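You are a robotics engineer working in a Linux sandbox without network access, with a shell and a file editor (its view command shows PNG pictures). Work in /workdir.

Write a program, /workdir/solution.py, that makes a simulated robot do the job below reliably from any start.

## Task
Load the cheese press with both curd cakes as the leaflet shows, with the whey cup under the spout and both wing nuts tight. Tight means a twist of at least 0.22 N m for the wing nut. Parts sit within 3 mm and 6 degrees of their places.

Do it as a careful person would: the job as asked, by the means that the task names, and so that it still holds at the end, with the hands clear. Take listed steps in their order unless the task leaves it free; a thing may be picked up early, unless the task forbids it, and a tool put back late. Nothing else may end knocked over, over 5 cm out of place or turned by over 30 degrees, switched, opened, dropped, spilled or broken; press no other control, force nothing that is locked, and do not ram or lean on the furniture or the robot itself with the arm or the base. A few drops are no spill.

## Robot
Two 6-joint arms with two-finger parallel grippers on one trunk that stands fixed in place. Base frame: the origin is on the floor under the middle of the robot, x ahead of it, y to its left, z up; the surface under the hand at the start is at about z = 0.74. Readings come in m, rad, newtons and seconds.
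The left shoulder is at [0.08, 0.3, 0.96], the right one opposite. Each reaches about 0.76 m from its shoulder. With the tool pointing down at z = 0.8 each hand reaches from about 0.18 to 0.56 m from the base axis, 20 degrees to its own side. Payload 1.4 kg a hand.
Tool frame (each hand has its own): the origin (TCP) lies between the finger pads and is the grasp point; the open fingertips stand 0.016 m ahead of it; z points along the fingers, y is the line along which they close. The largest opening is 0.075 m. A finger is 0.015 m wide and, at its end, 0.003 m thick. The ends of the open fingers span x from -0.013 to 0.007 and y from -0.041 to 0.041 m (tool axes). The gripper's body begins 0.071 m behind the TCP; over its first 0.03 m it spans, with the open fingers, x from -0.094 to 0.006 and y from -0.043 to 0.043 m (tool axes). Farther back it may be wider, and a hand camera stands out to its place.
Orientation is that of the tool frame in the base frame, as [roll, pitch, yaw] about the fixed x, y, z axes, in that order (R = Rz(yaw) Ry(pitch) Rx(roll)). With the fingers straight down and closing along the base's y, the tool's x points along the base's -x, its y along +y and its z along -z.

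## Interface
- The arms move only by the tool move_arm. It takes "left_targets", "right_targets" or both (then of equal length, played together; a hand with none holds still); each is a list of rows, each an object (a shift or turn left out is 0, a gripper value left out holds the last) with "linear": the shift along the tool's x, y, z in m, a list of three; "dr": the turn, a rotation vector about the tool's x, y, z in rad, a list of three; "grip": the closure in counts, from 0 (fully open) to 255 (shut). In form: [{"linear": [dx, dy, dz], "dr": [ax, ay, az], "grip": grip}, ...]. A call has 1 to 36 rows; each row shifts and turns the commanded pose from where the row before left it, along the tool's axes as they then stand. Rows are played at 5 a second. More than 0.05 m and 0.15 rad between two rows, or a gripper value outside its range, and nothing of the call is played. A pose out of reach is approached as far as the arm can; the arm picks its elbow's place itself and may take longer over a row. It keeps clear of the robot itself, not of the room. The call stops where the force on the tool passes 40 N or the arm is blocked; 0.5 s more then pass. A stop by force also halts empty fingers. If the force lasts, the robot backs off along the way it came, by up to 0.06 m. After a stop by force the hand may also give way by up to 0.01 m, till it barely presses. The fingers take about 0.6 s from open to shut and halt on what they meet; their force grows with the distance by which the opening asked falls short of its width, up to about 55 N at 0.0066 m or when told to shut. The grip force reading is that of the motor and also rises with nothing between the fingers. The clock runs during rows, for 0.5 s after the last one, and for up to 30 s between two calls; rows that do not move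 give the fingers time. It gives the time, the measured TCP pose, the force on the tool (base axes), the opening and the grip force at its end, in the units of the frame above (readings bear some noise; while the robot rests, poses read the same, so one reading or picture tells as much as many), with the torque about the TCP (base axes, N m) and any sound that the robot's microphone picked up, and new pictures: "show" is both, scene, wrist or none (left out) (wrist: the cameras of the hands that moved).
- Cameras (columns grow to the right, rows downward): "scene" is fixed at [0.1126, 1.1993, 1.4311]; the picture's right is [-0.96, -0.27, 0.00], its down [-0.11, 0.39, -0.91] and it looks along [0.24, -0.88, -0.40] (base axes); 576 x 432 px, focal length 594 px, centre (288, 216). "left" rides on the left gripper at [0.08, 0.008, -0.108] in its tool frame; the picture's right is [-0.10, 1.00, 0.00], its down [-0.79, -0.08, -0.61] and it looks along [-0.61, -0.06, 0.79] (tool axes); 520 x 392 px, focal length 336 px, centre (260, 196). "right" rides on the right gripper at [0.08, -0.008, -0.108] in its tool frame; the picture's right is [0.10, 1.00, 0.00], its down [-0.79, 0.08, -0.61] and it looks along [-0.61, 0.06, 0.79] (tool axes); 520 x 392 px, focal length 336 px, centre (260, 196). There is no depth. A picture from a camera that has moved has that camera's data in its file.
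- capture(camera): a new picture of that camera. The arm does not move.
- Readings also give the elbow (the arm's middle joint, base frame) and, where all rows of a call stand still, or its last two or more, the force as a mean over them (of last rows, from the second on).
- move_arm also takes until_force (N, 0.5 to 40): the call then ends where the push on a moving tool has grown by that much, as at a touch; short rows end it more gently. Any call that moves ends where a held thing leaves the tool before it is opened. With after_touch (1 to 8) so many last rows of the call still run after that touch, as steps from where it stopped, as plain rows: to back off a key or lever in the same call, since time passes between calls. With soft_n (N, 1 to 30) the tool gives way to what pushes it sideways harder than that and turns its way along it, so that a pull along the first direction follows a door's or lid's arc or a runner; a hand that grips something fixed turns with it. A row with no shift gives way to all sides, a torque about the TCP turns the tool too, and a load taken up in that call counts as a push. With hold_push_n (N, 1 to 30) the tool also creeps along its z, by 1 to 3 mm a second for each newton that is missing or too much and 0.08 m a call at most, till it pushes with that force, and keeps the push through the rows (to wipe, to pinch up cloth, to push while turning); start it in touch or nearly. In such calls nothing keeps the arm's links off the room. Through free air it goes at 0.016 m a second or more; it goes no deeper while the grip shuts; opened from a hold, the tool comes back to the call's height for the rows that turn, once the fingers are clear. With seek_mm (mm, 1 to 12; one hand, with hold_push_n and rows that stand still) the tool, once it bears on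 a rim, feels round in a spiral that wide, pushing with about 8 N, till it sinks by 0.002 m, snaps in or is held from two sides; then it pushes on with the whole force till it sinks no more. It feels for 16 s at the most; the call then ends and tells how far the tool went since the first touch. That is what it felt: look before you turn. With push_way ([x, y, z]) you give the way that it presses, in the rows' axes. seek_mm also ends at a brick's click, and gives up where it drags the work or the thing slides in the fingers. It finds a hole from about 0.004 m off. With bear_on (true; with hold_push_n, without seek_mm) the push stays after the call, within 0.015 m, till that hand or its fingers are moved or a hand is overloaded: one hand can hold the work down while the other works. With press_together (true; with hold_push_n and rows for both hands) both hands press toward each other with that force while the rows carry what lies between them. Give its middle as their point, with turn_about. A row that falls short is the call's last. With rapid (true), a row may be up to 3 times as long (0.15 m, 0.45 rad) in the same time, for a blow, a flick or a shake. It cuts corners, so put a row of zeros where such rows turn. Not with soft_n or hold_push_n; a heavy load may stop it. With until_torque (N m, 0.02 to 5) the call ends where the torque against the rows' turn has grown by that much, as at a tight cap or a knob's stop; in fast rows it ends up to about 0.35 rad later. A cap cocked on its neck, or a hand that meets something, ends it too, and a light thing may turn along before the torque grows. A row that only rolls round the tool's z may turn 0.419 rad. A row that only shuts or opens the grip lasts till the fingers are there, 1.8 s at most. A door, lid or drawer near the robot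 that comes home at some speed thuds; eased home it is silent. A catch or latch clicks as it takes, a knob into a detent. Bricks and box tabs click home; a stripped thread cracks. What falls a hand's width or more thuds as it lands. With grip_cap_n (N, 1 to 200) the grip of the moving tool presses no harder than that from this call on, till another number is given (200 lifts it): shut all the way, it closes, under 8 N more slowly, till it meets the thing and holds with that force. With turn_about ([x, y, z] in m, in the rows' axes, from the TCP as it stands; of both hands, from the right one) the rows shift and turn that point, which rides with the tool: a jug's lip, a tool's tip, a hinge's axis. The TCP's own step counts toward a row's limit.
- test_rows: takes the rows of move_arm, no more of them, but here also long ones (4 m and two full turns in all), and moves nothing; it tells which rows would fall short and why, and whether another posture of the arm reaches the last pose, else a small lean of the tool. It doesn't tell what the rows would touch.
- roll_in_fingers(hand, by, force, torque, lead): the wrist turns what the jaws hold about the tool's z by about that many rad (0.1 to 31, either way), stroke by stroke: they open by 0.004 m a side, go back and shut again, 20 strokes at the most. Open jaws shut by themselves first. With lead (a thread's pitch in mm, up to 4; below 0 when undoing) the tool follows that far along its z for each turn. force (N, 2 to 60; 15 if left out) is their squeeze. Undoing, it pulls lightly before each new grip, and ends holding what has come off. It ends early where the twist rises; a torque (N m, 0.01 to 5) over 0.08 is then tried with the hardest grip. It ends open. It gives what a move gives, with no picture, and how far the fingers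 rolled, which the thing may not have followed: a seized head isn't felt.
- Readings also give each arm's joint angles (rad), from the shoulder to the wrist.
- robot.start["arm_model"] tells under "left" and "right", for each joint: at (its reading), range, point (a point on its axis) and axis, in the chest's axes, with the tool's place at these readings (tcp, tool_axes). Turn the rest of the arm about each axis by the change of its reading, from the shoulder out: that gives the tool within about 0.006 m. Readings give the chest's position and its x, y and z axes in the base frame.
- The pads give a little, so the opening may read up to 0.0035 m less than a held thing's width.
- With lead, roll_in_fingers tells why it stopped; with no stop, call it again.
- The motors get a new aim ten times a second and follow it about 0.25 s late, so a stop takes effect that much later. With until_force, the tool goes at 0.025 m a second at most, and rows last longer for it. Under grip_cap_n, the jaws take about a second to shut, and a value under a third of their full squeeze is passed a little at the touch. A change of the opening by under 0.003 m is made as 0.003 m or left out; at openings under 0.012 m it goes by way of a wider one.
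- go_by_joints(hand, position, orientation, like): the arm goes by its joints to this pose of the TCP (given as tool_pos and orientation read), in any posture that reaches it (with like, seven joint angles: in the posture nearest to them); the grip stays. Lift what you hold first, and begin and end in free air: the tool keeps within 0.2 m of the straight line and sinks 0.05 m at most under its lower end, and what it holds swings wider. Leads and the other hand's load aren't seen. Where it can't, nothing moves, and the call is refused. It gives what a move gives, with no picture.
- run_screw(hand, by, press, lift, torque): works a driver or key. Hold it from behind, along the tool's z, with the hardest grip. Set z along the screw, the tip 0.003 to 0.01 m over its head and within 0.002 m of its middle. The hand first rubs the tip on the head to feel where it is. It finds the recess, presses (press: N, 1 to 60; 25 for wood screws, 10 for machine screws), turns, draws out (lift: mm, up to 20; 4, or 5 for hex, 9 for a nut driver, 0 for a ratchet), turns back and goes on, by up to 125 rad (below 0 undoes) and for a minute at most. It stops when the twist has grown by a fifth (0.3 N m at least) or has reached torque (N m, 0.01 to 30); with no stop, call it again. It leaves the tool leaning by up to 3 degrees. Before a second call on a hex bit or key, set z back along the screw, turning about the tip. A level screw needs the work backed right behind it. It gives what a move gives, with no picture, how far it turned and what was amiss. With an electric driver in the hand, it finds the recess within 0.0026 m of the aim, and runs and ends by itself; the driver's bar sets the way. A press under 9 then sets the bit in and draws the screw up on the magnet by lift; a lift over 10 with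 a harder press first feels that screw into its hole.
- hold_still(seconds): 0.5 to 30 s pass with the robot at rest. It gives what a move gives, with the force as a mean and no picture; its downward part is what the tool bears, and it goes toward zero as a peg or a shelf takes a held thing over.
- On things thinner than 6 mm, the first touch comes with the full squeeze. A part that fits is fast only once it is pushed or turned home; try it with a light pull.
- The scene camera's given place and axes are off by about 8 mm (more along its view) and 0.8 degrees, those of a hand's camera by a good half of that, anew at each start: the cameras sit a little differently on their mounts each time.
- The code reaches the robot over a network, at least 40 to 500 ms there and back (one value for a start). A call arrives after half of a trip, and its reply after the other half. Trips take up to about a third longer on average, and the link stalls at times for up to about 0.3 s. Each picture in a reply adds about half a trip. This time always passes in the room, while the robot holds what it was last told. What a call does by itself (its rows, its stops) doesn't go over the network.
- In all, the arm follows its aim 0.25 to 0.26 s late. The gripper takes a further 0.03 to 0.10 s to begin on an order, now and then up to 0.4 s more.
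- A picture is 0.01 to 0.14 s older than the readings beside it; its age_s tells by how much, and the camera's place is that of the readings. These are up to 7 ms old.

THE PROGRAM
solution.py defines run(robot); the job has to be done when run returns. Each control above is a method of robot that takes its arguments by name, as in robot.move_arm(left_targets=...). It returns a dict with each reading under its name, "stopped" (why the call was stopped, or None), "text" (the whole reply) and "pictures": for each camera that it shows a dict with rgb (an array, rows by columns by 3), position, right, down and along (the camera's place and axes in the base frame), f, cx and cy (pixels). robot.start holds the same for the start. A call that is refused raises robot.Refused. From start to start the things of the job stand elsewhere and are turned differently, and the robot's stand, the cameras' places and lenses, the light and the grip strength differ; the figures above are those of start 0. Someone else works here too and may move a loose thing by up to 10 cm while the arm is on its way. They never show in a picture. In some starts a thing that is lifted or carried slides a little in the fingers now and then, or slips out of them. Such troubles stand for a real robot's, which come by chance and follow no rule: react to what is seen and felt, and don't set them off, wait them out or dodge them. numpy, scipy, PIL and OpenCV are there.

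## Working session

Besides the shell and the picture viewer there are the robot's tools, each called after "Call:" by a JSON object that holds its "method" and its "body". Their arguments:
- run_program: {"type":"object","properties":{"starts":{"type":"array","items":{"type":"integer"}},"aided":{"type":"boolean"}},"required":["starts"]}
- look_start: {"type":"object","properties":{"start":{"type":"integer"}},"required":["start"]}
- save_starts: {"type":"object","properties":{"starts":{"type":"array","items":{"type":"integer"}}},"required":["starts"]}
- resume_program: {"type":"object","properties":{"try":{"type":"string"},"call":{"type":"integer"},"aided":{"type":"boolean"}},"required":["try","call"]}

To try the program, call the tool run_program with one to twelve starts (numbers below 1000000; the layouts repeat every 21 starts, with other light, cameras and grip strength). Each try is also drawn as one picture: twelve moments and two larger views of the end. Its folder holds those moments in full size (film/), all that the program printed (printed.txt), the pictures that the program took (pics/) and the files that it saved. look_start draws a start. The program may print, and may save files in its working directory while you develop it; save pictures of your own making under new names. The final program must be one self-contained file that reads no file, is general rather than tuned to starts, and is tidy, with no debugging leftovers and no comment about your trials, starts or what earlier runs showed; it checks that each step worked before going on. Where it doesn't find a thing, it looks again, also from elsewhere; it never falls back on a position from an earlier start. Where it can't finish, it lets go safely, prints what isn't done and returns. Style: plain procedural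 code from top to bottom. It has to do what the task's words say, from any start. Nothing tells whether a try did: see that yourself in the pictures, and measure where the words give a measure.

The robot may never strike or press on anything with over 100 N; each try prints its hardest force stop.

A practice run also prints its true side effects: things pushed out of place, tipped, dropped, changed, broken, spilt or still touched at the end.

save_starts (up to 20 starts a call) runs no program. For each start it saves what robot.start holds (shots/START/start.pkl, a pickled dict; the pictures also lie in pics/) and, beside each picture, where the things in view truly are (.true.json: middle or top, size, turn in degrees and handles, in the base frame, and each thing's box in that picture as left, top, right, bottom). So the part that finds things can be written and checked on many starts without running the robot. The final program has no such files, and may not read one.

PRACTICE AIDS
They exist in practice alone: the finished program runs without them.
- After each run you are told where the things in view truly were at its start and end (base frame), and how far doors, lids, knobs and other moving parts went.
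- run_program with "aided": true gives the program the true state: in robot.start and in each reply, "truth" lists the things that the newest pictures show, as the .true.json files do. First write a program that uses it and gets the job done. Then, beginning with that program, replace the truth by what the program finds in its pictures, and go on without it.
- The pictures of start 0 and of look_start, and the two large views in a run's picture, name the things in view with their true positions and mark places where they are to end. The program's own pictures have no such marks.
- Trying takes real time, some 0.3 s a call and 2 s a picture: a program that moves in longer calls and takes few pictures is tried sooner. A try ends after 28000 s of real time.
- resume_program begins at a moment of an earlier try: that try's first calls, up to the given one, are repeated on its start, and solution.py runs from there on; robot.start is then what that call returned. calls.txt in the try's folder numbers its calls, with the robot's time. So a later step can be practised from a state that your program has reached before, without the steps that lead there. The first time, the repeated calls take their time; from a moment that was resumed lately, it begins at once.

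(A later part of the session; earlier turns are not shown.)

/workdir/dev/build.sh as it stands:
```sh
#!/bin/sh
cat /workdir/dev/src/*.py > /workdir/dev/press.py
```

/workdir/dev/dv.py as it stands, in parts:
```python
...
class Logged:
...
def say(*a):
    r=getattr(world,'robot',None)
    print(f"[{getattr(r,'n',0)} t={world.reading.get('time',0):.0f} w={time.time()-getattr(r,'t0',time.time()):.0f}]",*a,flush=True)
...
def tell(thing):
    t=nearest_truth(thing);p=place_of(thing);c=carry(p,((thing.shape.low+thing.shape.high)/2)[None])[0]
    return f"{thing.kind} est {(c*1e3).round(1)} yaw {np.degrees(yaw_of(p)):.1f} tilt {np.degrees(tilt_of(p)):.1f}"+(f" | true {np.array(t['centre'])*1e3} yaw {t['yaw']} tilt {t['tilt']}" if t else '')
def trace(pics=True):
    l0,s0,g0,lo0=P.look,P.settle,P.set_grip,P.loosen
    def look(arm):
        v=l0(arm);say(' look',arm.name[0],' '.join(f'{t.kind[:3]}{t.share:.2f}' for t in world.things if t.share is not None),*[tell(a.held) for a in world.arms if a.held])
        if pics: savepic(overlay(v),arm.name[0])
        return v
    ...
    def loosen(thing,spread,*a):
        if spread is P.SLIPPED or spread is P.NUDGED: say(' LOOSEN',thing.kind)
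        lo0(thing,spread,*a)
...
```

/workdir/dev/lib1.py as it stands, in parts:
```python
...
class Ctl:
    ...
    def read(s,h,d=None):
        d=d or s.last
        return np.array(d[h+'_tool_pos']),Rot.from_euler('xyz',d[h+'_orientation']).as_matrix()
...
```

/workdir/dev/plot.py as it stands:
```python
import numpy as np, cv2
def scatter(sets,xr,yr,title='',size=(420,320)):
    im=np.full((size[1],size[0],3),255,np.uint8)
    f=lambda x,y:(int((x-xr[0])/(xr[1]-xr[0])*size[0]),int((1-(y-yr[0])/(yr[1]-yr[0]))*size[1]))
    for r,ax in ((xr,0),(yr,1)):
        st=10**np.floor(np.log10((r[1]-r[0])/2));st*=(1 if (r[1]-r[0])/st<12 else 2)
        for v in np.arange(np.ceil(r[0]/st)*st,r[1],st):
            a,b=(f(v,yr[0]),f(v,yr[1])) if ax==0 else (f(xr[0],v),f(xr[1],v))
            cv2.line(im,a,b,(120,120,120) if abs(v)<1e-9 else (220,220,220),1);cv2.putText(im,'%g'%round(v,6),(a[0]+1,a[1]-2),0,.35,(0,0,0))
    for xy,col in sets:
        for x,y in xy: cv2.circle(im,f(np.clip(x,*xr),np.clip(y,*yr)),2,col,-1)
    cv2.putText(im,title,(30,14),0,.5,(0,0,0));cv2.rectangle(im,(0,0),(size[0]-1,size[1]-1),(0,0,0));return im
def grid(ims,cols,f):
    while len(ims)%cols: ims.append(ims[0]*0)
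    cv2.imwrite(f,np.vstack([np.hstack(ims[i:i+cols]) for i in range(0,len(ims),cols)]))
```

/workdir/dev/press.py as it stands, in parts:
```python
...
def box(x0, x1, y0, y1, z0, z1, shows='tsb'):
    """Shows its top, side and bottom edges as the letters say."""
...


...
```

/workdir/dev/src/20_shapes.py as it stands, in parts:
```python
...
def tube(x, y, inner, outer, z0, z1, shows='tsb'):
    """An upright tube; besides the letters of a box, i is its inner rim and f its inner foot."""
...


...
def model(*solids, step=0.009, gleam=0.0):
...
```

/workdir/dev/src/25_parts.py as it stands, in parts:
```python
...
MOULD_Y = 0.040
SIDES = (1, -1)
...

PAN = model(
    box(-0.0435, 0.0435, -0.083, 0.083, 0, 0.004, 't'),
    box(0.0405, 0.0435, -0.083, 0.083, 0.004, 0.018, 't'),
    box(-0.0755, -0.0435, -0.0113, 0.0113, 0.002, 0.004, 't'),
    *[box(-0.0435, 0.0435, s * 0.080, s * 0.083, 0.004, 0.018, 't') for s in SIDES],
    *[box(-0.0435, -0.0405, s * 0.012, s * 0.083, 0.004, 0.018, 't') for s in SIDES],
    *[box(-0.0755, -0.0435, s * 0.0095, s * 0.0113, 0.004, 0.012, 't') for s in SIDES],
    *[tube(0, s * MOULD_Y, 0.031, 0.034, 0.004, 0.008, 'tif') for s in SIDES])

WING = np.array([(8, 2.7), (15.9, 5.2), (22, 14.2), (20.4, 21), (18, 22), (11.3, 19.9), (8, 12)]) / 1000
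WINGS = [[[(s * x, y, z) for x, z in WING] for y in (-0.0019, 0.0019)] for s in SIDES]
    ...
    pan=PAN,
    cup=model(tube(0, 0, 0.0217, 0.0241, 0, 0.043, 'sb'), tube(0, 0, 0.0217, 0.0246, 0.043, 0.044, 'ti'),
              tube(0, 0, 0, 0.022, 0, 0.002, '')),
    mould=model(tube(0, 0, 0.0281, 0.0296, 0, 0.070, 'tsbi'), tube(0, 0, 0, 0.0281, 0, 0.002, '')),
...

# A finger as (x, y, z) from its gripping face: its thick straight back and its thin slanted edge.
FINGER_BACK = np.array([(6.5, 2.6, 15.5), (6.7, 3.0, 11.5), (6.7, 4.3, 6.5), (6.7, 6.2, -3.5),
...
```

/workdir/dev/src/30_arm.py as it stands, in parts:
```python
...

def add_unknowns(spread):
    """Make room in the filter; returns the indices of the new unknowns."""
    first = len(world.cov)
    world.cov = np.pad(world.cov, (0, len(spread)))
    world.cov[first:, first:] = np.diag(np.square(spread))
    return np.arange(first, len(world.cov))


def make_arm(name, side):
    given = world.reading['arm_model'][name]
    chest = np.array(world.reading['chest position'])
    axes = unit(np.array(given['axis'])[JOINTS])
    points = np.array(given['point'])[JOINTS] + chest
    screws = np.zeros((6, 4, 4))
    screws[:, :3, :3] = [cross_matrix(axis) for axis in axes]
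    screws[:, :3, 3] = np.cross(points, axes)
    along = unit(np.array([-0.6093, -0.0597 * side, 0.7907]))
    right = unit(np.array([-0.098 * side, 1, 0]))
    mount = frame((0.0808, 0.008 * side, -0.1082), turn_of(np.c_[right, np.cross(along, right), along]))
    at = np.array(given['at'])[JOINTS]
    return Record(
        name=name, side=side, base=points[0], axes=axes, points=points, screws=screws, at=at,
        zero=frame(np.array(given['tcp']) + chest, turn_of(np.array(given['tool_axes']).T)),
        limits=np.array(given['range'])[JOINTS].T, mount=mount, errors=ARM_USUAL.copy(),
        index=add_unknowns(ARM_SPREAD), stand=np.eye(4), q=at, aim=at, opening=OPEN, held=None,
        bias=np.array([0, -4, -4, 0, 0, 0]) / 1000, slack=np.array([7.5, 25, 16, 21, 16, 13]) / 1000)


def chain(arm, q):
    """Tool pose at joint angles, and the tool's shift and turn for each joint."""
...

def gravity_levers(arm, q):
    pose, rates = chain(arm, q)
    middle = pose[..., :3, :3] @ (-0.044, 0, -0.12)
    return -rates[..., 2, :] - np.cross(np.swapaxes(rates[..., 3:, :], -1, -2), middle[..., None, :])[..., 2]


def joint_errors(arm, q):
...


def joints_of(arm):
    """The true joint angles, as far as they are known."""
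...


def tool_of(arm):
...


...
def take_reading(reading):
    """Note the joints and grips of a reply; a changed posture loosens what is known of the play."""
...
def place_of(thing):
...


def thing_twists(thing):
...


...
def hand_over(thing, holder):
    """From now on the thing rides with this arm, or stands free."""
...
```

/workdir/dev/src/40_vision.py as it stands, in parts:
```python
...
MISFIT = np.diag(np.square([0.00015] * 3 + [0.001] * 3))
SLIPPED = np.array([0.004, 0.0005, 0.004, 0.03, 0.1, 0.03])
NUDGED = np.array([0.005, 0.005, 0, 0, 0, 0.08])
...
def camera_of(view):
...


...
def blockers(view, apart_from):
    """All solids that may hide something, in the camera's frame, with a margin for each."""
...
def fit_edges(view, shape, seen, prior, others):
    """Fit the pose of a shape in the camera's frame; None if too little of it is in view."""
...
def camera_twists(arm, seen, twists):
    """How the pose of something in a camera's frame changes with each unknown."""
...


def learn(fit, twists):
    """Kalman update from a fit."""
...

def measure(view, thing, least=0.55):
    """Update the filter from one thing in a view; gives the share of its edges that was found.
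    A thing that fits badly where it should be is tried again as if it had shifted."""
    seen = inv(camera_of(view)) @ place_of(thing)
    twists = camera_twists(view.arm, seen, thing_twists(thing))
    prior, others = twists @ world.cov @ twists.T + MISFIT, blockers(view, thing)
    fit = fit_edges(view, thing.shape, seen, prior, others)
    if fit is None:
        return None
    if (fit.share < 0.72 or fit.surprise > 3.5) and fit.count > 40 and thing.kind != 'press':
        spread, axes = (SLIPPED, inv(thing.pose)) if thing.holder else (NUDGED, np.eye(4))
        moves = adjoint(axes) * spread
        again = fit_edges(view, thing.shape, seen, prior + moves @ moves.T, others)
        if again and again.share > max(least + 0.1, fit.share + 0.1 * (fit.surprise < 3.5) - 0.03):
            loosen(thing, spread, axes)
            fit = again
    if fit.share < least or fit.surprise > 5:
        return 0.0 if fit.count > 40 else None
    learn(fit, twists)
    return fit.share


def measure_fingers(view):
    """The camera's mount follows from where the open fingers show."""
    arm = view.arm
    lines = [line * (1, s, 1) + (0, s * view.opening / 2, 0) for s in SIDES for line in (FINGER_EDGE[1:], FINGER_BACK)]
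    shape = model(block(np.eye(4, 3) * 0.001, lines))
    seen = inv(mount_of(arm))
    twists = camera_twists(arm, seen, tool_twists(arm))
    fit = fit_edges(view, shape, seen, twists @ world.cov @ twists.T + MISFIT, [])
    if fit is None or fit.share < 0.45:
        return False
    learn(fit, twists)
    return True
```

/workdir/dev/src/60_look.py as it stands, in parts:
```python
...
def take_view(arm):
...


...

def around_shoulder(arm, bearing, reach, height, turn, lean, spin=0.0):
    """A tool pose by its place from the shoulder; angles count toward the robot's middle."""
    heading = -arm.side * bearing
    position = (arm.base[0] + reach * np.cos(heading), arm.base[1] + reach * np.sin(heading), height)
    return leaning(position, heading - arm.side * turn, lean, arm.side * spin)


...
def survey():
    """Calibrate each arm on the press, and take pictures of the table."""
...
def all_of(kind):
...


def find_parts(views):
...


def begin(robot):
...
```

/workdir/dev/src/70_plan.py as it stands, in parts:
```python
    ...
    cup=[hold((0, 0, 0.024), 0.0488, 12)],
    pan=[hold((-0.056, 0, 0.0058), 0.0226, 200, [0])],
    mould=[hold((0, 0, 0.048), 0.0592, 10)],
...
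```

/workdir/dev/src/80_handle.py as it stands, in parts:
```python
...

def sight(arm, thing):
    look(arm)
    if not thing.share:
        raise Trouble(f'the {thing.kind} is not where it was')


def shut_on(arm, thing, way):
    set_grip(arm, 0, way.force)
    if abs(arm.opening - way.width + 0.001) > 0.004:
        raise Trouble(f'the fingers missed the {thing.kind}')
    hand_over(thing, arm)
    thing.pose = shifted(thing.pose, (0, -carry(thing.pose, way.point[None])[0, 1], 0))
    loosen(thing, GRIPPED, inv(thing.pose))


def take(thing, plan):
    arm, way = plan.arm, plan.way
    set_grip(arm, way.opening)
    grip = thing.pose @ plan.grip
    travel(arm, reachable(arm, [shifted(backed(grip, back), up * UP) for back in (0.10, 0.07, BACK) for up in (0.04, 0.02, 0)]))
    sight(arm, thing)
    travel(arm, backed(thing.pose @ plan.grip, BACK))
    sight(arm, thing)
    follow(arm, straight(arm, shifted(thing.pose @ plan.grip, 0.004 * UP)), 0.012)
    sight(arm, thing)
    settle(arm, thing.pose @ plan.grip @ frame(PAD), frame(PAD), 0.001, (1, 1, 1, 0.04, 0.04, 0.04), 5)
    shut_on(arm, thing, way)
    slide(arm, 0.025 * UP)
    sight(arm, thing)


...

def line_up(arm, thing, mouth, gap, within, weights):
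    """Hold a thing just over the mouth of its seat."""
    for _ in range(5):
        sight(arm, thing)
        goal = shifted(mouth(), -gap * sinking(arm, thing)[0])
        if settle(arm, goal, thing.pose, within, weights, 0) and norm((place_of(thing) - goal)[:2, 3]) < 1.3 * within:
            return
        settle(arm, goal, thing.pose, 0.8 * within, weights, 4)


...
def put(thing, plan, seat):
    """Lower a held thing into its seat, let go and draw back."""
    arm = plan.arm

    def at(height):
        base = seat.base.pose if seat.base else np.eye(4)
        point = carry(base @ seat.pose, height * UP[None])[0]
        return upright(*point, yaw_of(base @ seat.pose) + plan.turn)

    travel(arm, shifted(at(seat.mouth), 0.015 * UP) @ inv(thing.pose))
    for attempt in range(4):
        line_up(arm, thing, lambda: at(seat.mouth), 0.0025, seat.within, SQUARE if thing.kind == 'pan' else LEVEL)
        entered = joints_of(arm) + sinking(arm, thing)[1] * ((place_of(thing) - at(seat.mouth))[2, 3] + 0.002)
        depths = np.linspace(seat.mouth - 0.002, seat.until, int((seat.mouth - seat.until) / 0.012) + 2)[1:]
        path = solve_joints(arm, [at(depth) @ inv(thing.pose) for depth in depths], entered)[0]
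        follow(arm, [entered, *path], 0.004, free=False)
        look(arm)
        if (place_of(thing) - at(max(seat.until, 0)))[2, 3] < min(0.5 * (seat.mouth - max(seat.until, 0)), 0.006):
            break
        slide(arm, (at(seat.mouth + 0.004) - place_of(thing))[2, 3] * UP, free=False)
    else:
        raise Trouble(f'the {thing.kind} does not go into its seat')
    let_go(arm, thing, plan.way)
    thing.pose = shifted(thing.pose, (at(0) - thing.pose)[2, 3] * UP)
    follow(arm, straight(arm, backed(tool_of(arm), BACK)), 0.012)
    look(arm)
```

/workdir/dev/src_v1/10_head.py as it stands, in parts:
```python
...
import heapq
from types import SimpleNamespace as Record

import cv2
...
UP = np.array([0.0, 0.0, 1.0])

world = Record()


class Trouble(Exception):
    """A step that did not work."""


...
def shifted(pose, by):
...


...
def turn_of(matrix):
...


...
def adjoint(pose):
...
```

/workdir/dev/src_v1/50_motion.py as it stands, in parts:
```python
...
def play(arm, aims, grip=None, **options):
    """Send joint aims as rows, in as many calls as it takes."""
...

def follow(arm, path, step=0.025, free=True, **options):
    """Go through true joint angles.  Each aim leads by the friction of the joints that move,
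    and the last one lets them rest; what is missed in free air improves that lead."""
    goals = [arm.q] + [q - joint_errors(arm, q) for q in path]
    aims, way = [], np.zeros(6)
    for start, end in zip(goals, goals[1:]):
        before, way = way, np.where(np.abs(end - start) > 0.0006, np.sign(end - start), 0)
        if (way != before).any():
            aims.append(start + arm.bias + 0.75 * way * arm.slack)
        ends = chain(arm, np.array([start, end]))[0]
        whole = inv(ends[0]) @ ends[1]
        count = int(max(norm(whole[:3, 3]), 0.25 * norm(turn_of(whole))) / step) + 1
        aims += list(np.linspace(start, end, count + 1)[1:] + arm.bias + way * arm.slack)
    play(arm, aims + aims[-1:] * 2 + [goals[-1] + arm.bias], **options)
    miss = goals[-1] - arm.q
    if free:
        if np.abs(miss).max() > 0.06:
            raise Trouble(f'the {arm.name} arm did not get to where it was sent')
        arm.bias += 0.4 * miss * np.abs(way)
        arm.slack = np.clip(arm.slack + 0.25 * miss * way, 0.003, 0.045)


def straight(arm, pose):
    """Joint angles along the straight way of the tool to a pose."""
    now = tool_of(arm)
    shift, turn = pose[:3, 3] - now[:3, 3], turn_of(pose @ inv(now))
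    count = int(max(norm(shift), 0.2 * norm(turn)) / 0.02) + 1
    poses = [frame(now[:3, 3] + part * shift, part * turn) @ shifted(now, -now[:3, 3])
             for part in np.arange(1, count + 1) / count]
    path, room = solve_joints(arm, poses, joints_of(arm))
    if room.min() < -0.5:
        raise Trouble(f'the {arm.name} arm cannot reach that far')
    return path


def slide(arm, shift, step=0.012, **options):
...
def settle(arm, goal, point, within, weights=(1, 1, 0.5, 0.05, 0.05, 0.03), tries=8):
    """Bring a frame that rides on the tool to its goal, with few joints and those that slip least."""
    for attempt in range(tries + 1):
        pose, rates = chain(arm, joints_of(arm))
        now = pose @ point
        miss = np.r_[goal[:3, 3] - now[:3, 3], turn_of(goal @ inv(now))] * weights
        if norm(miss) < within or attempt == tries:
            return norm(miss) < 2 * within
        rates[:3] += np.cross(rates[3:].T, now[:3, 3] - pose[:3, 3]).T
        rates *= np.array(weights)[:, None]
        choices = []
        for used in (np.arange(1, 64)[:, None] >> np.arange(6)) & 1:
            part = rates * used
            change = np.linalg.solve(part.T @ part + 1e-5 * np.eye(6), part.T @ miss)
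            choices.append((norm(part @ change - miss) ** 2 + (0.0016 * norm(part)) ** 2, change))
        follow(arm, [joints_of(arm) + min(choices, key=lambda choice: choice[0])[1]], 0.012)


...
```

View /workdir/dev/m.png

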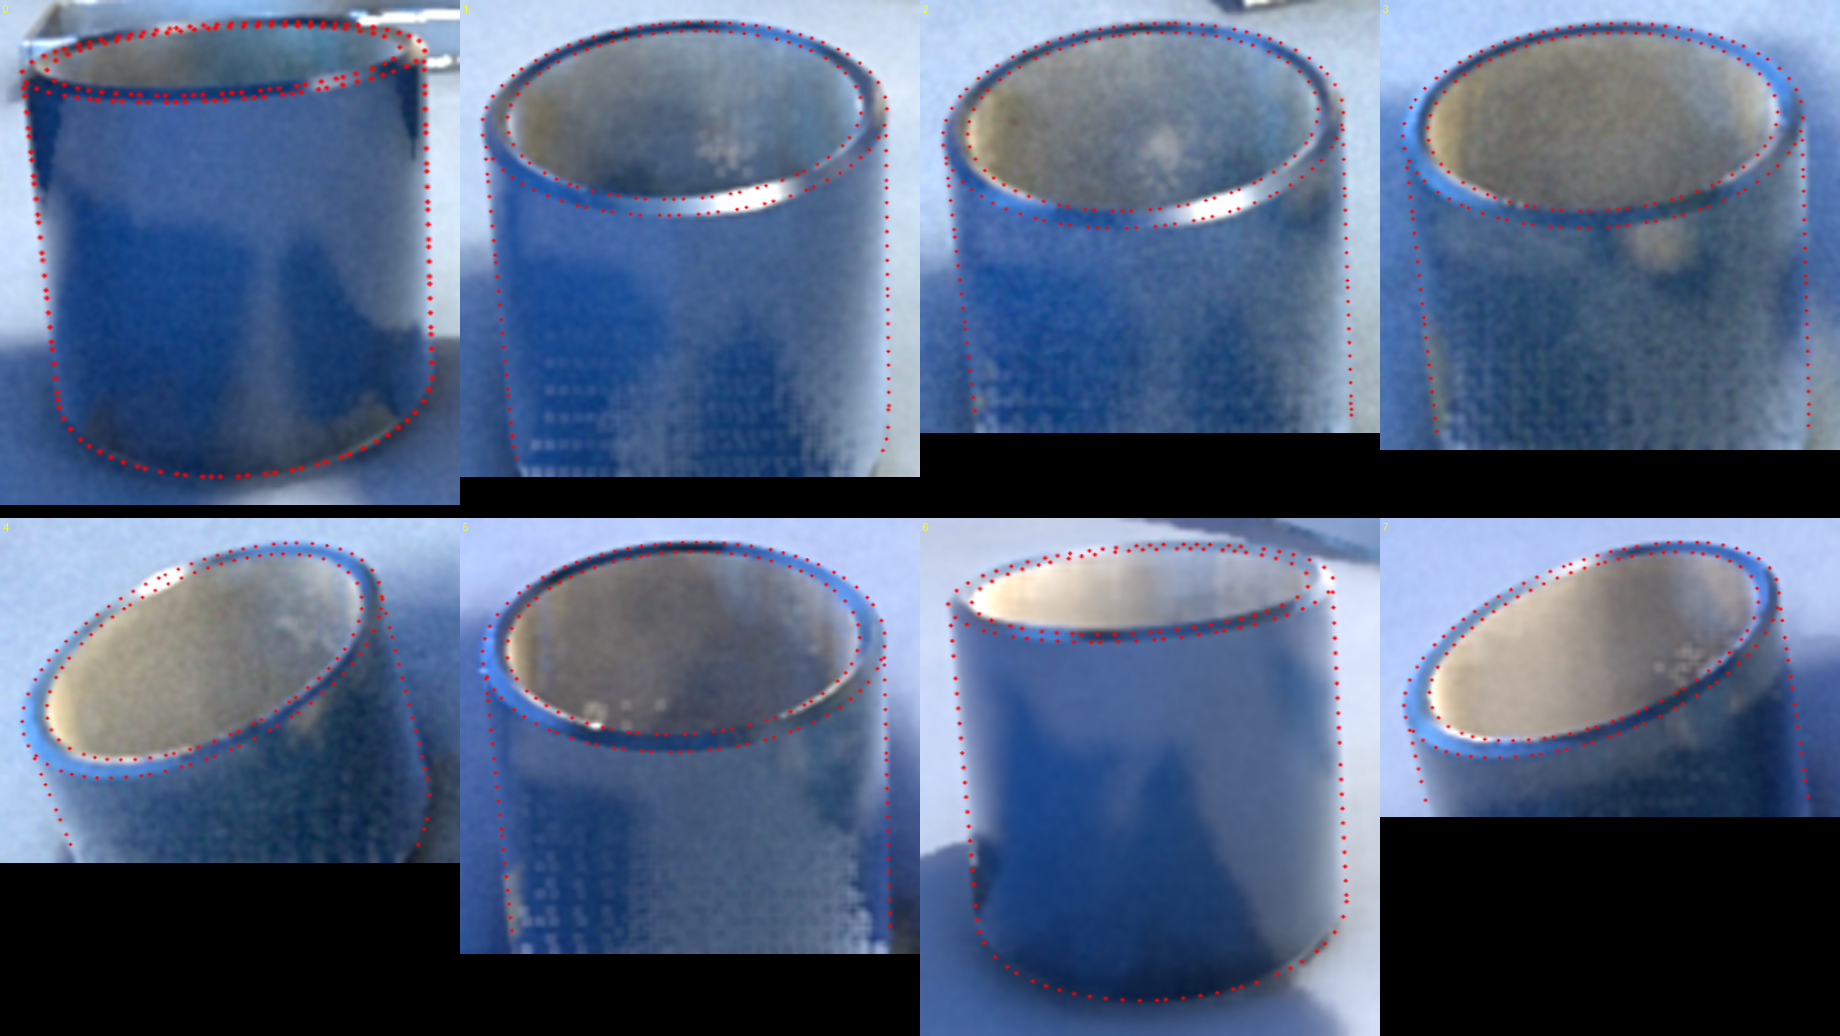

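```bash
cd /workdir/dev; python - <<'EOF'
s=open('src/25_parts.py').read()
a=s.index('PAN = model(');b=s.index('WING = ')
s=s[:a]+'''PAN = model(
    box(-0.0437, 0.0437, -0.0825, 0.0825, 0, 0.0037, 't'),
    box(0.0416, 0.0437, -0.0825, 0.0825, 0.0037, 0.0175, 't'),
    box(-0.0749, -0.0437, -0.0116, 0.0116, 0, 0.0037, 't'),
    *[box(-0.0437, 0.0437, s * 0.0804, s * 0.0825, 0.0037, 0.0175, 't') for s in SIDES],
    *[box(-0.0437, -0.0416, s * 0.0123, s * 0.0825, 0.0037, 0.0175, 't') for s in SIDES],
    *[box(-0.0749, -0.0437, s * 0.0095, s * 0.0116, 0.0037, 0.0119, 't') for s in SIDES],
    *[tube(0, s * MOULD_Y, 0.0306, 0.0334, 0.0037, 0.0079, 'tif') for s in SIDES], gleam=0.55)

'''+s[b:]
s=s.replace("""model(tube(0, 0, 0.0217, 0.0241, 0, 0.043, 'sb'), tube(0, 0, 0.0217, 0.0246, 0.043, 0.044, 'ti'),
              tube(0, 0, 0, 0.022, 0, 0.002, '')),""","""model(tube(0, 0, 0.0215, 0.0245, 0.0015, 0.044, 'tsbi'), tube(0, 0, 0, 0.023, 0, 0.002, '')),""")
open('src/25_parts.py','w').write(s)
EOF
sh build.sh; python t_thr.py 010_start1 010_start2 010_start14 011_start0 011_start1 | cut -c1-150
```

```text
010_start1 left 35
  j 1 19 [3.2 3.3 3.4 3.6] [ 1.   8.3  0.   0.   0.3 -1.1] stuck [-11]
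  j 2 24 [6.2 6.2 4.4 4.6] [-0.6  3.7 -2.   6.7 -0.2 -6.2] stuck [-28, 22, 25, 29]
  j 3 19 [6.5 6.7 6.9 7.4] [-5.9 28.9  2.4 -5.  -0.8  1. ] stuck []
  j 4 24 [6.9 6.4 6.4 6.4] [-4.9 20.4  5.2  3.6  1.4  8.5] stuck [18, 21]
  j 5 25 [3.4 2.7 2.8 2.7] [-0.  18.   2.6 -1.5 -1.9 11.6] stuck [-20]
  j 6 25 [4.3 4.4 4.6 3.8] [ 0.2 15.1  0.1  0.3 -2.8  6.1] stuck [-11]
010_start1 right 52
  j 1 22 [4.  4.1 4.2 4.5] [-1.4  6.4  0.   0.   1.9  0.6] stuck []
  j 2 34 [6.6 6.3 5.2 4.4] [-53.    9.7  12.8   4.6   1.7 -33.1] stuck [-27]
  j 3 25 [5.4 5.3 5.4 4.8] [-1.9 17.7 -1.7 -1.3  8.4  5.9] stuck []
  j 4 34 [6.7 6.7 6.8 7. ] [ 0.4 23.7  6.2 -0.2  0.4  4.8] stuck [-28, -16, -19, -17]
  j 5 34 [2.7 2.4 2.5 2.5] [ 0.9 18.5 -3.7 -0.2 -0.3  4.8] stuck []
  j 6 42 [4.1 4.1 4.2 3.6] [-0.2 15.7 -0.1  0.1 -2.2  5.5] stuck [17]
010_start2 left 29
  j 1 17 [2.3 2.4 2.5 2.7] [-0.1  8.5  0.   0.  -1.   0. ] stuck []
  j 2 23 [3.9 3.9 2.9 2.8] [-5.8  8.8  0.3  4.4  1.8 -8.1] stuck [27, 29, -31, -35, 19]
  j 3 19 [4.5 4.7 4.8 4.8] [ 5.1  7.9 -3.4  3.2 -1.2  3.6] stuck []
  j 4 21 [4.9 4.2 4.2 4.2] [ 0.7 19.3  2.4  5.  -3.5  4.9] stuck []
  j 5 18 [2.8 2.7 2.8 2.9] [ 0.5 17.3 -2.   4.4 -2.1  0.3] stuck []
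  j 6 21 [3.8 3.9 4.  2.8] [-0.5 21.4 -0.1  0.1 -4.9  1.8] stuck []
010_start2 right 58
  j 1 25 [3.2 3.3 3.4 3.4] [0.  7.1 0.  0.  1.7 2.6] stuck []
  j 2 39 [6.6 6.6 4.  4.1] [-11.7   5.7   2.2   5.7  -0.9  -3.7] stuck [-28, -32, 22]
  j 3 25 [5.2 5.3 5.1 5.1] [13.5 -1.4 -5.8  8.2 -1.8 -3.2] stuck []
  j 4 44 [3.9 3.8 3.8 3.8] [ 3.2 21.6 -3.3  4.9 -1.8  0.4] stuck [-25, 27, 25, -25, -27]
  j 5 31 [2.9 2.9 2.9 3. ] [-0.9 21.6  2.9  2.1  0.3  4.3] stuck []
  j 6 41 [2.8 2.8 2.9 2.2] [-0.2 14.7 -0.   0.1 -2.3  3.5] stuck []
010_start14 left 43
  j 1 16 [2.4 2.5 2.6 2.5] [-1.3  8.2  0.   0.   2.2 -2.1] stuck [5]
  j 2 24 [4.4 4.5 2.8 2.6] [20.5 -2.9 -6.9  7.5  2.5  7.2] stuck [-27, -28, -30, -32, -34, -35, -36, 25, 26, 29, 15]
  j 3 18 [4.8 4.9 5.  4.4] [ -2.   13.9   0.    2.7 -11.5   0.3] stuck [27]
  j 4 24 [4.7 4.1 4.1 4.3] [ 3.9 20.2 -8.7  3.5  1.4  0.6] stuck [-25, -27]
  j 5 23 [2.8 2.7 2.7 2.8] [ 0.3 23.9  1.8  0.3 -1.6  3.7] stuck [-25]
  j 6 30 [3.5 3.6 3.7 2.1] [-0.8 16.2 -0.1  0.1 -3.3  6. ] stuck [-15]
010_start14 right 58
  j 1 24 [1.9 2.  2.  2.1] [-0.4  9.   0.   0.  -2.3  0.3] stuck []
  j 2 33 [4.8 4.9 3.2 3.3] [ 2.7 -1.7 -2.1  7.3  1.1 -2.8] stuck [-27, -31, -34]
  j 3 25 [4.4 4.1 4.1 4.3] [-12.5   4.1   3.    6.   -0.7  -0.8] stuck []
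  j 4 34 [6.1 5.9 5.7 5.2] [ 17.1  14.1 -33.8  12.7   0.2 -11.8] stuck [25, -22, -18, -20]
  j 5 38 [3.9 3.6 3.7 3.4] [ 0.4 20.9  3.5  9.4 -3.8  0.5] stuck [-19]
  j 6 44 [4.4 4.4 4.5 3.8] [-1.5 15.9  0.   0.  -1.8  6.8] stuck [-8, -10, -12, -18]
011_start0 left 14
  j 1 13 [4.4 4.6 4.8 4.7] [ 2.3  8.9  0.   0.  -0.7 -5.2] stuck []
  j 2 14 [5.5 5.7 5.6 5.7] [11.4 14.7 -3.9  2.   6.4  9. ] stuck []
  j 3 14 [9.  8.6 8.6 9.5] [-38.  -15.6  13.2  12.8   0.   -3.8] stuck []
  j 4 14 [8.  5.8 5.9 6.3] [ -2.6  24.2 -28.9 -21.3   0.    9. ] stuck []
  j 5 13 [2.9 2.4 2.5 2.9] [ 1.  21.  -5.5 -2.6  0.1  6.1] stuck []
  j 6 13 [5.5 5.8 6.1 5.2] [ 0.9 15.8  0.   0.1  0.6 10.8] stuck []
011_start0 right 12
  j 1 11 [3.4 3.6 3.8 3.4] [-0.7  5.4  0.   0.   0.1 -5.7] stuck []
  j 2 11 [6.7 6.  4.  3.3] [ 56.9  -8.2 -16.9   9.    0.   18.9] stuck []
  j 3 12 [11.6  6.7  7.2  6.9] [-105.1   27.5   37.6   -7.1    0.    12.4] stuck []
  j 4 11 [5.9 4.6 4.9 4.8] [ 21.   18.5 -33.7  15.4   2.7 -20.8] stuck []
  j 5 11 [3.4 2.8 2.9 3.2] [-0.4 22.  -1.3  2.3 -0.6 15.4] stuck []
  j 6 11 [3.2 3.4 3.6 3.9] [-2.9 15.6  0.   0.  -2.3  2.8] stuck []
011_start1 left 25
  j 1 19 [3.8 3.9 4.  4.2] [-0.8  6.4  0.   0.   2.3 -0.6] stuck []
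  j 2 21 [5.6 5.5 5.1 5.2] [27.6 10.1 -8.8  4.7 -2.1  9.4] stuck [-29]
  j 3 20 [ 9.6  9.7  9.8 10.3] [-16.3  21.2   6.3  -2.9   0.   -5.3] stuck []
  j 4 23 [7.1 7.2 7.3 7.5] [-2.6 19.4  6.6  5.2 -2.2  4.4] stuck [28]
  j 5 22 [3.3 2.7 2.8 2.8] [-1.3 18.4  7.7  3.9 -1.   8.8] stuck [19]
  j 6 22 [4.3 4.4 4.6 4.1] [ 0.2 14.6  0.1  0.3  0.5  4.3] stuck [13]
011_start1 right 12
  j 1 11 [4.2 4.4 4.7 5.2] [-0.3  4.6  0.   0.   0.5 -3.8] stuck []
  j 2 11 [3.7 3.9 4.2 3.1] [-26.8  20.9   7.2   0.8   2.6 -23.9] stuck []
  j 3 12 [5.1 5.4 5.7 6.2] [-6.2 12.1 -0.2  1.6 -8.9 -4.6] stuck []
  j 4 12 [7.9 7.1 6.5 5.9] [-17.8  27.1 -17.3 -44.6  -0.2  30.5] stuck []
  j 5 10 [3.2 2.7 2.8 3.5] [-0.  17.9 -4.   7.7 -0.3  9.6] stuck []
  j 6 11 [4.9 5.2 5.6 5.2] [-0.7 17.5  0.1 -0.  -4.1  5.5] stuck []
```

```bash
cd /workdir/dev; python - <<'EOF'
s=open('src/30_arm.py').read()
s=s.replace('''        bias=np.array([0, -4, -4, 0, 0, 0]) / 1000, slack=np.array([7.5, 25, 16, 21, 16, 13]) / 1000)''',
'''        drive=DRIVE_USUAL.copy(), drive_cov=np.eye(8) * DRIVE_SPREAD[:, None] ** 2)''')
s=s.replace('''

def add_unknowns''','''
# A joint's aim has to lead its angle.  The lead is made of an offset, gravity, the pull of the
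# cables, the load, friction, friction from gravity, and an offset and a friction of the posture.
DRIVE_USUAL = np.array([(0, 0, 0, 22, 7.5, 0, 0, 0), (0, -10, 0, 22, 5, 58, 0, 0), (0, 0, 0, 18, 8, 38, 0, 0),
                        (0, 0, 4, 50, 21, 25, 0, 0), (0, 0, 5, 70, 20, 20, 0, 0), (0, 0, 5.5, 70, 15, 0, 0, 0)]) / 1000
DRIVE_SPREAD = np.array([(1, 0, 1, 6, 1.5, 0, 2, 1.5), (2, 8, 3, 8, 2, 8, 3, 2), (3, 10, 3, 7, 3, 10, 4.5, 2.5),
                         (2, 20, 4, 25, 3, 20, 4, 2.5), (1, 20, 3, 30, 3, 20, 1.5, 2), (1, 0, 3, 30, 3, 0, 2, 2)]) / 1000


def add_unknowns''',1)
s=s.replace('''def gravity_levers(arm, q):
    pose, rates = chain(arm, q)
    middle = pose[..., :3, :3] @ (-0.044, 0, -0.12)
''','''def gravity_levers(arm, q, point=(-0.044, 0, -0.12)):
    pose, rates = chain(arm, q)
    middle = pose[..., :3, :3] @ point
''')
open('src/30_arm.py','w').write(s)

s=open('src/25_parts.py').read()
s=s.replace("# A finger as","WEIGHTS = dict(cup=1.1, pan=2.5, mould=0.4, cake=0.9, follower=0.3, bar=0.8, nut=0.3)\n\n# A finger as")
open('src/25_parts.py','w').write(s)

s=open('src/50_motion.py').read()
a=s.index('def follow');b=s.index('def straight')
s=s[:a]+'''def drive_terms(arm, q, way):
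    lever, one = gravity_levers(arm, q), np.ones_like(q)
    load = -WEIGHTS[arm.held.kind] * gravity_levers(arm, q, arm.held.pose[:3, 3]) if arm.held else 0 * q
    return np.stack([one, lever, q - (0, 0.4, 1.5, 0.6, 1.57, 0), load, way * one, way * np.abs(lever), one, way * one], -1)


def led(arm, q, way):
    """The aim that brings the joints to q, where each moves the given way."""
    return q + (drive_terms(arm, q, way) * arm.drive).sum(-1)


def refresh_drive(arm, terms, kept):
    """Forget some terms of the lead, in part."""
    scale = np.ones((6, 8))
    scale[:, terms] = np.reshape(kept, (-1, 1))
    arm.drive = DRIVE_USUAL + (arm.drive - DRIVE_USUAL) * scale
    arm.drive_cov = (arm.drive_cov * scale[:, None] * scale[..., None]
                     + np.eye(8) * ((1 - scale ** 2) * DRIVE_SPREAD ** 2)[:, None])


def learn_drive(arm, aim, way, stuck):
    terms = drive_terms(arm, arm.q, way) * np.abs(way)[:, None]
    spread = np.einsum('jab,jb->ja', arm.drive_cov, terms)
    gain = spread / ((spread * terms).sum(1) + 0.0012 ** 2)[:, None]
    arm.drive += gain * (aim + 0.002 * way * stuck - led(arm, arm.q, way))[:, None]
    arm.drive_cov -= gain[..., None] * spread[:, None]


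def follow(arm, path, step=0.025, free=True, **options):
    """Go through true joint angles.  Each aim leads by the friction of the joints that move,
    and the last one lets them rest; what is missed in free air improves that lead."""
    goals = [arm.q] + [q - joint_errors(arm, q) for q in path]
    change = np.abs(goals[-1] - goals[0])
    refresh_drive(arm, slice(6, 8), 0.96 * np.exp(-change / 0.2 - norm(change) / 0.8))
    aims, way = [], np.zeros(6)
    for start, end in zip(goals, goals[1:]):
        before, way = way, np.where(np.abs(end - start) > 0.0008, np.sign(end - start), 0)
        if (way != before).any():
            aims.append(led(arm, start, 0.75 * way))
        ends = chain(arm, np.array([start, end]))[0]
        whole = inv(ends[0]) @ ends[1]
        count = int(max(norm(whole[:3, 3]), 0.25 * norm(turn_of(whole))) / step) + 1
        aims += list(led(arm, np.linspace(start, end, count + 1)[1:], way))
    play(arm, aims + aims[-1:] * 2 + [led(arm, goals[-1], 0)], **options)
    if free:
        if np.abs(goals[-1] - arm.q).max() > 0.08:
            raise Trouble(f'the {arm.name} arm did not get to where it was sent')
        learn_drive(arm, aims[-1], way, arm.q == goals[0])


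'''+s[b:]
s=s.replace('''        follow(arm, [joints_of(arm) + min(choices, key=lambda choice: choice[0])[1]], 0.012)
''','''        cost, change = min(choices, key=lambda choice: choice[0])
        if cost > 1.5 * norm(miss) ** 2 or np.abs(change).max() < 0.0008:
            return norm(miss) < 2 * within
        follow(arm, [joints_of(arm) + change], 0.012)
''').replace("(0.0016 * norm(part))","(0.0013 * norm(part))")
open('src/50_motion.py','w').write(s)

s=open('src/40_vision.py').read()
a=s.index('def measure(');b=s.index('def measure_fingers')
s=s[:a]+'''def measure(view, thing, least=0.65, heeded=False):
    """Update the filter from one thing in a view; gives the share of its edges that was found.
    A heeded thing that fits badly where it should be is tried again as if it had shifted."""
    seen = inv(camera_of(view)) @ place_of(thing)
    twists = camera_twists(view.arm, seen, thing_twists(thing))
    prior, others = twists @ world.cov @ twists.T + MISFIT, blockers(view, thing)
    fit = fit_edges(view, thing.shape, seen, prior, others)
    if fit is None:
        return None
    if heeded and (fit.share < 0.72 or fit.surprise > 4) and fit.count > 40 and thing.kind != 'press':
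        spread, axes = (SLIPPED, inv(thing.pose)) if thing.holder else (NUDGED, np.eye(4))
        moves = adjoint(axes) * spread
        again = fit_edges(view, thing.shape, seen, prior + moves @ moves.T, others)
        if again and again.share > max(least + 0.05, fit.share + 0.08 * (fit.surprise < 4) - 0.02):
            loosen(thing, spread, axes)
            fit = again
    if fit.share < least or fit.surprise > (6 if heeded else 4):
        return 0.0 if fit.count > 40 and fit.share < 0.5 else None
    learn(fit, twists)
    return fit.share


'''+s[b:]
open('src/40_vision.py','w').write(s)

s=open('src/60_look.py').read()
a=s.index('def look(');b=s.index('def around_shoulder')
s=s[:a]+'''def look(arm, *heeded):
    """Measure all that the hand's camera shows, and note how clearly each thing is seen."""
    view = take_view(arm)
    first = [thing for thing in world.things if thing.kind == 'press' or thing.holder or thing in heeded]
    for thing in first:
        thing.share = measure(view, thing, 0.5, True)
    for thing in world.things:
        if thing not in first:
            thing.share = measure(view, thing)
    return view


'''+s[b:]
open('src/60_look.py','w').write(s)

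s=open('src/10_head.py').read()
s=s.replace("from types import SimpleNamespace as Record\n","").replace('''world = Record()


class Trouble(Exception):
    """A step that did not work."""
''','''
class Record:
    """Named values."""

    def __init__(self, **values):
        vars(self).update(values)


class Trouble(Exception):
    """A step that did not work."""


world = Record()
''')
open('src/10_head.py','w').write(s)

s=open('src/80_handle.py').read()
s=s.replace('''def sight(arm, thing):
    look(arm)
''','''def sight(arm, thing, *heeded):
    look(arm, thing, *heeded)
''')
s=s.replace('''    hand_over(thing, arm)
''','''    hand_over(thing, arm)
    refresh_drive(arm, slice(3, 4), 0)
''')
s=s.replace('''    slide(arm, 0.025 * UP)
    sight(arm, thing)
''','''    rise(arm, 0.025)
    sight(arm, thing)
''')
s=s.replace('''def take(thing, plan):''','''def rise(arm, by):
    """Lift straight up, also under a load that is heavier than thought."""
    goal = shifted(tool_of(arm), by * UP)
    for _ in range(4):
        follow(arm, straight(arm, goal), 0.012)
        if (goal - tool_of(arm))[2, 3] < 0.005:
            return
    raise Trouble(f'the {arm.name} arm does not come up')


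def take(thing, plan):''')
s=s.replace("def line_up(arm, thing, mouth, gap, within, weights):","def line_up(arm, thing, base, mouth, gap, within, weights):").replace('''        sight(arm, thing)
        goal = shifted(mouth()''','''        sight(arm, thing, base)
        goal = shifted(mouth()''').replace("line_up(arm, thing, lambda","line_up(arm, thing, seat.base, lambda")
s=s.replace('''0.012)
    look(arm)
''','''0.012)
    look(arm, thing, seat.base)
''')
open('src/80_handle.py','w').write(s)
s=open('src/70_plan.py').read().replace("0.0226, 200","0.0238, 200");open('src/70_plan.py','w').write(s)
s=open('dv.py').read()
s=s.replace("def look(arm):\n        v=l0(arm);","def look(arm,*h):\n        v=l0(arm,*h);")
open('dv.py','w').write(s)
EOF
sh build.sh
cat > t_rep3.py <<'EOF'
# replay the looks of a run with the present vision code (static things only until the first grip)
import sys,pickle; sys.path.insert(0,'/workdir/dev')
from dv import *
run=sys.argv[1];log=pickle.load(open(f'/workdir/runs/{run}/log.pkl','rb'))
class R:
    start=log[0][2];Refused=Exception
    def __init__(s): s.k=0
    def _n(s,**kw):
        s.k+=1;return log[s.k][2]
    move_arm=capture=_n
r=R();begin(Logged(r));P.follow=lambda arm,*a,**k: take_reading(r._n())
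views=survey();find_parts(views)
for t in world.things: say(tell(t))
trace(False);L=world.arms[0]
for n in range(r.k+1,min(len(log),59)):
    if log[n][0]=='capture': r.k=n-1;P.look(L,all_of('cup')[0]);say(tell(all_of('cup')[0]))
    else: take_reading(log[n][2])
EOF
python t_rep3.py 011_start0 | cut -c1-160
```

```text
[22 t=81 w=33] press est [507.7  -3.9 844. ] yaw -0.3 tilt 0.0
[22 t=81 w=33] board est [ 328.4 -223.1  746. ] yaw 78.8 tilt 0.0 | true [ 329. -220.  746.] yaw -101.0 tilt 0
[22 t=81 w=33] cake est [ 319.8 -264.   774.5] yaw 0.0 tilt 0.0 | true [ 321. -262.  774.] yaw -101.0 tilt 0
[22 t=81 w=33] cake est [ 336.5 -183.2  774.5] yaw -0.0 tilt 0.0 | true [ 337. -179.  774.] yaw -101.0 tilt 0
[22 t=81 w=33] mould est [332.6 285.3 775. ] yaw -0.1 tilt 0.0 | true [331. 287. 775.] yaw -122.0 tilt 0
[22 t=81 w=33] mould est [443.8 231.4 775. ] yaw 0.0 tilt 0.0 | true [442. 234. 775.] yaw -88.0 tilt 0
[22 t=81 w=33] follower est [ 449.8 -182.2  767. ] yaw -0.0 tilt 0.0 | true [ 450. -178.  767.] yaw -63.0 tilt 0
[22 t=81 w=33] follower est [ 503.1 -301.9  767. ] yaw 0.0 tilt 0.0 | true [ 504. -297.  767.] yaw -80.0 tilt 0
[22 t=81 w=33] bar est [ 574.3 -394.   748. ] yaw -9.2 tilt 0.0 | true [ 576. -388.  748.] yaw -9.0 tilt 0
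[22 t=81 w=33] pan est [581.  246.8 748.8] yaw 19.7 tilt 0.0 | true [579. 250. 749.] yaw -70.0 tilt 0
[22 t=81 w=33] cup est [609.6 400.6 762. ] yaw 0.0 tilt 0.0 | true [605. 403. 762.] yaw -64.0 tilt 0
[22 t=81 w=33] nut est [ 384.1 -356.2  751. ] yaw 81.8 tilt 0.0 | true [ 386. -352.  751.] yaw -98.0 tilt 0
[22 t=81 w=33] nut est [ 474.1 -487.6  751. ] yaw 54.6 tilt 0.0 | true [ 477. -482.  751.] yaw -127.0 tilt 0
[23 t=113 w=33]  look l pan0.70 cup0.90
[23 t=113 w=33] cup est [609.5 400.6 762. ] yaw 0.2 tilt 0.0 | true [605. 403. 762.] yaw -64.0 tilt 0
[24 t=116 w=34]  look l pan0.76 cup0.67
[24 t=116 w=34] cup est [609.4 400.1 762. ] yaw 0.2 tilt 0.0 | true [605. 403. 762.] yaw -64.0 tilt 0
```

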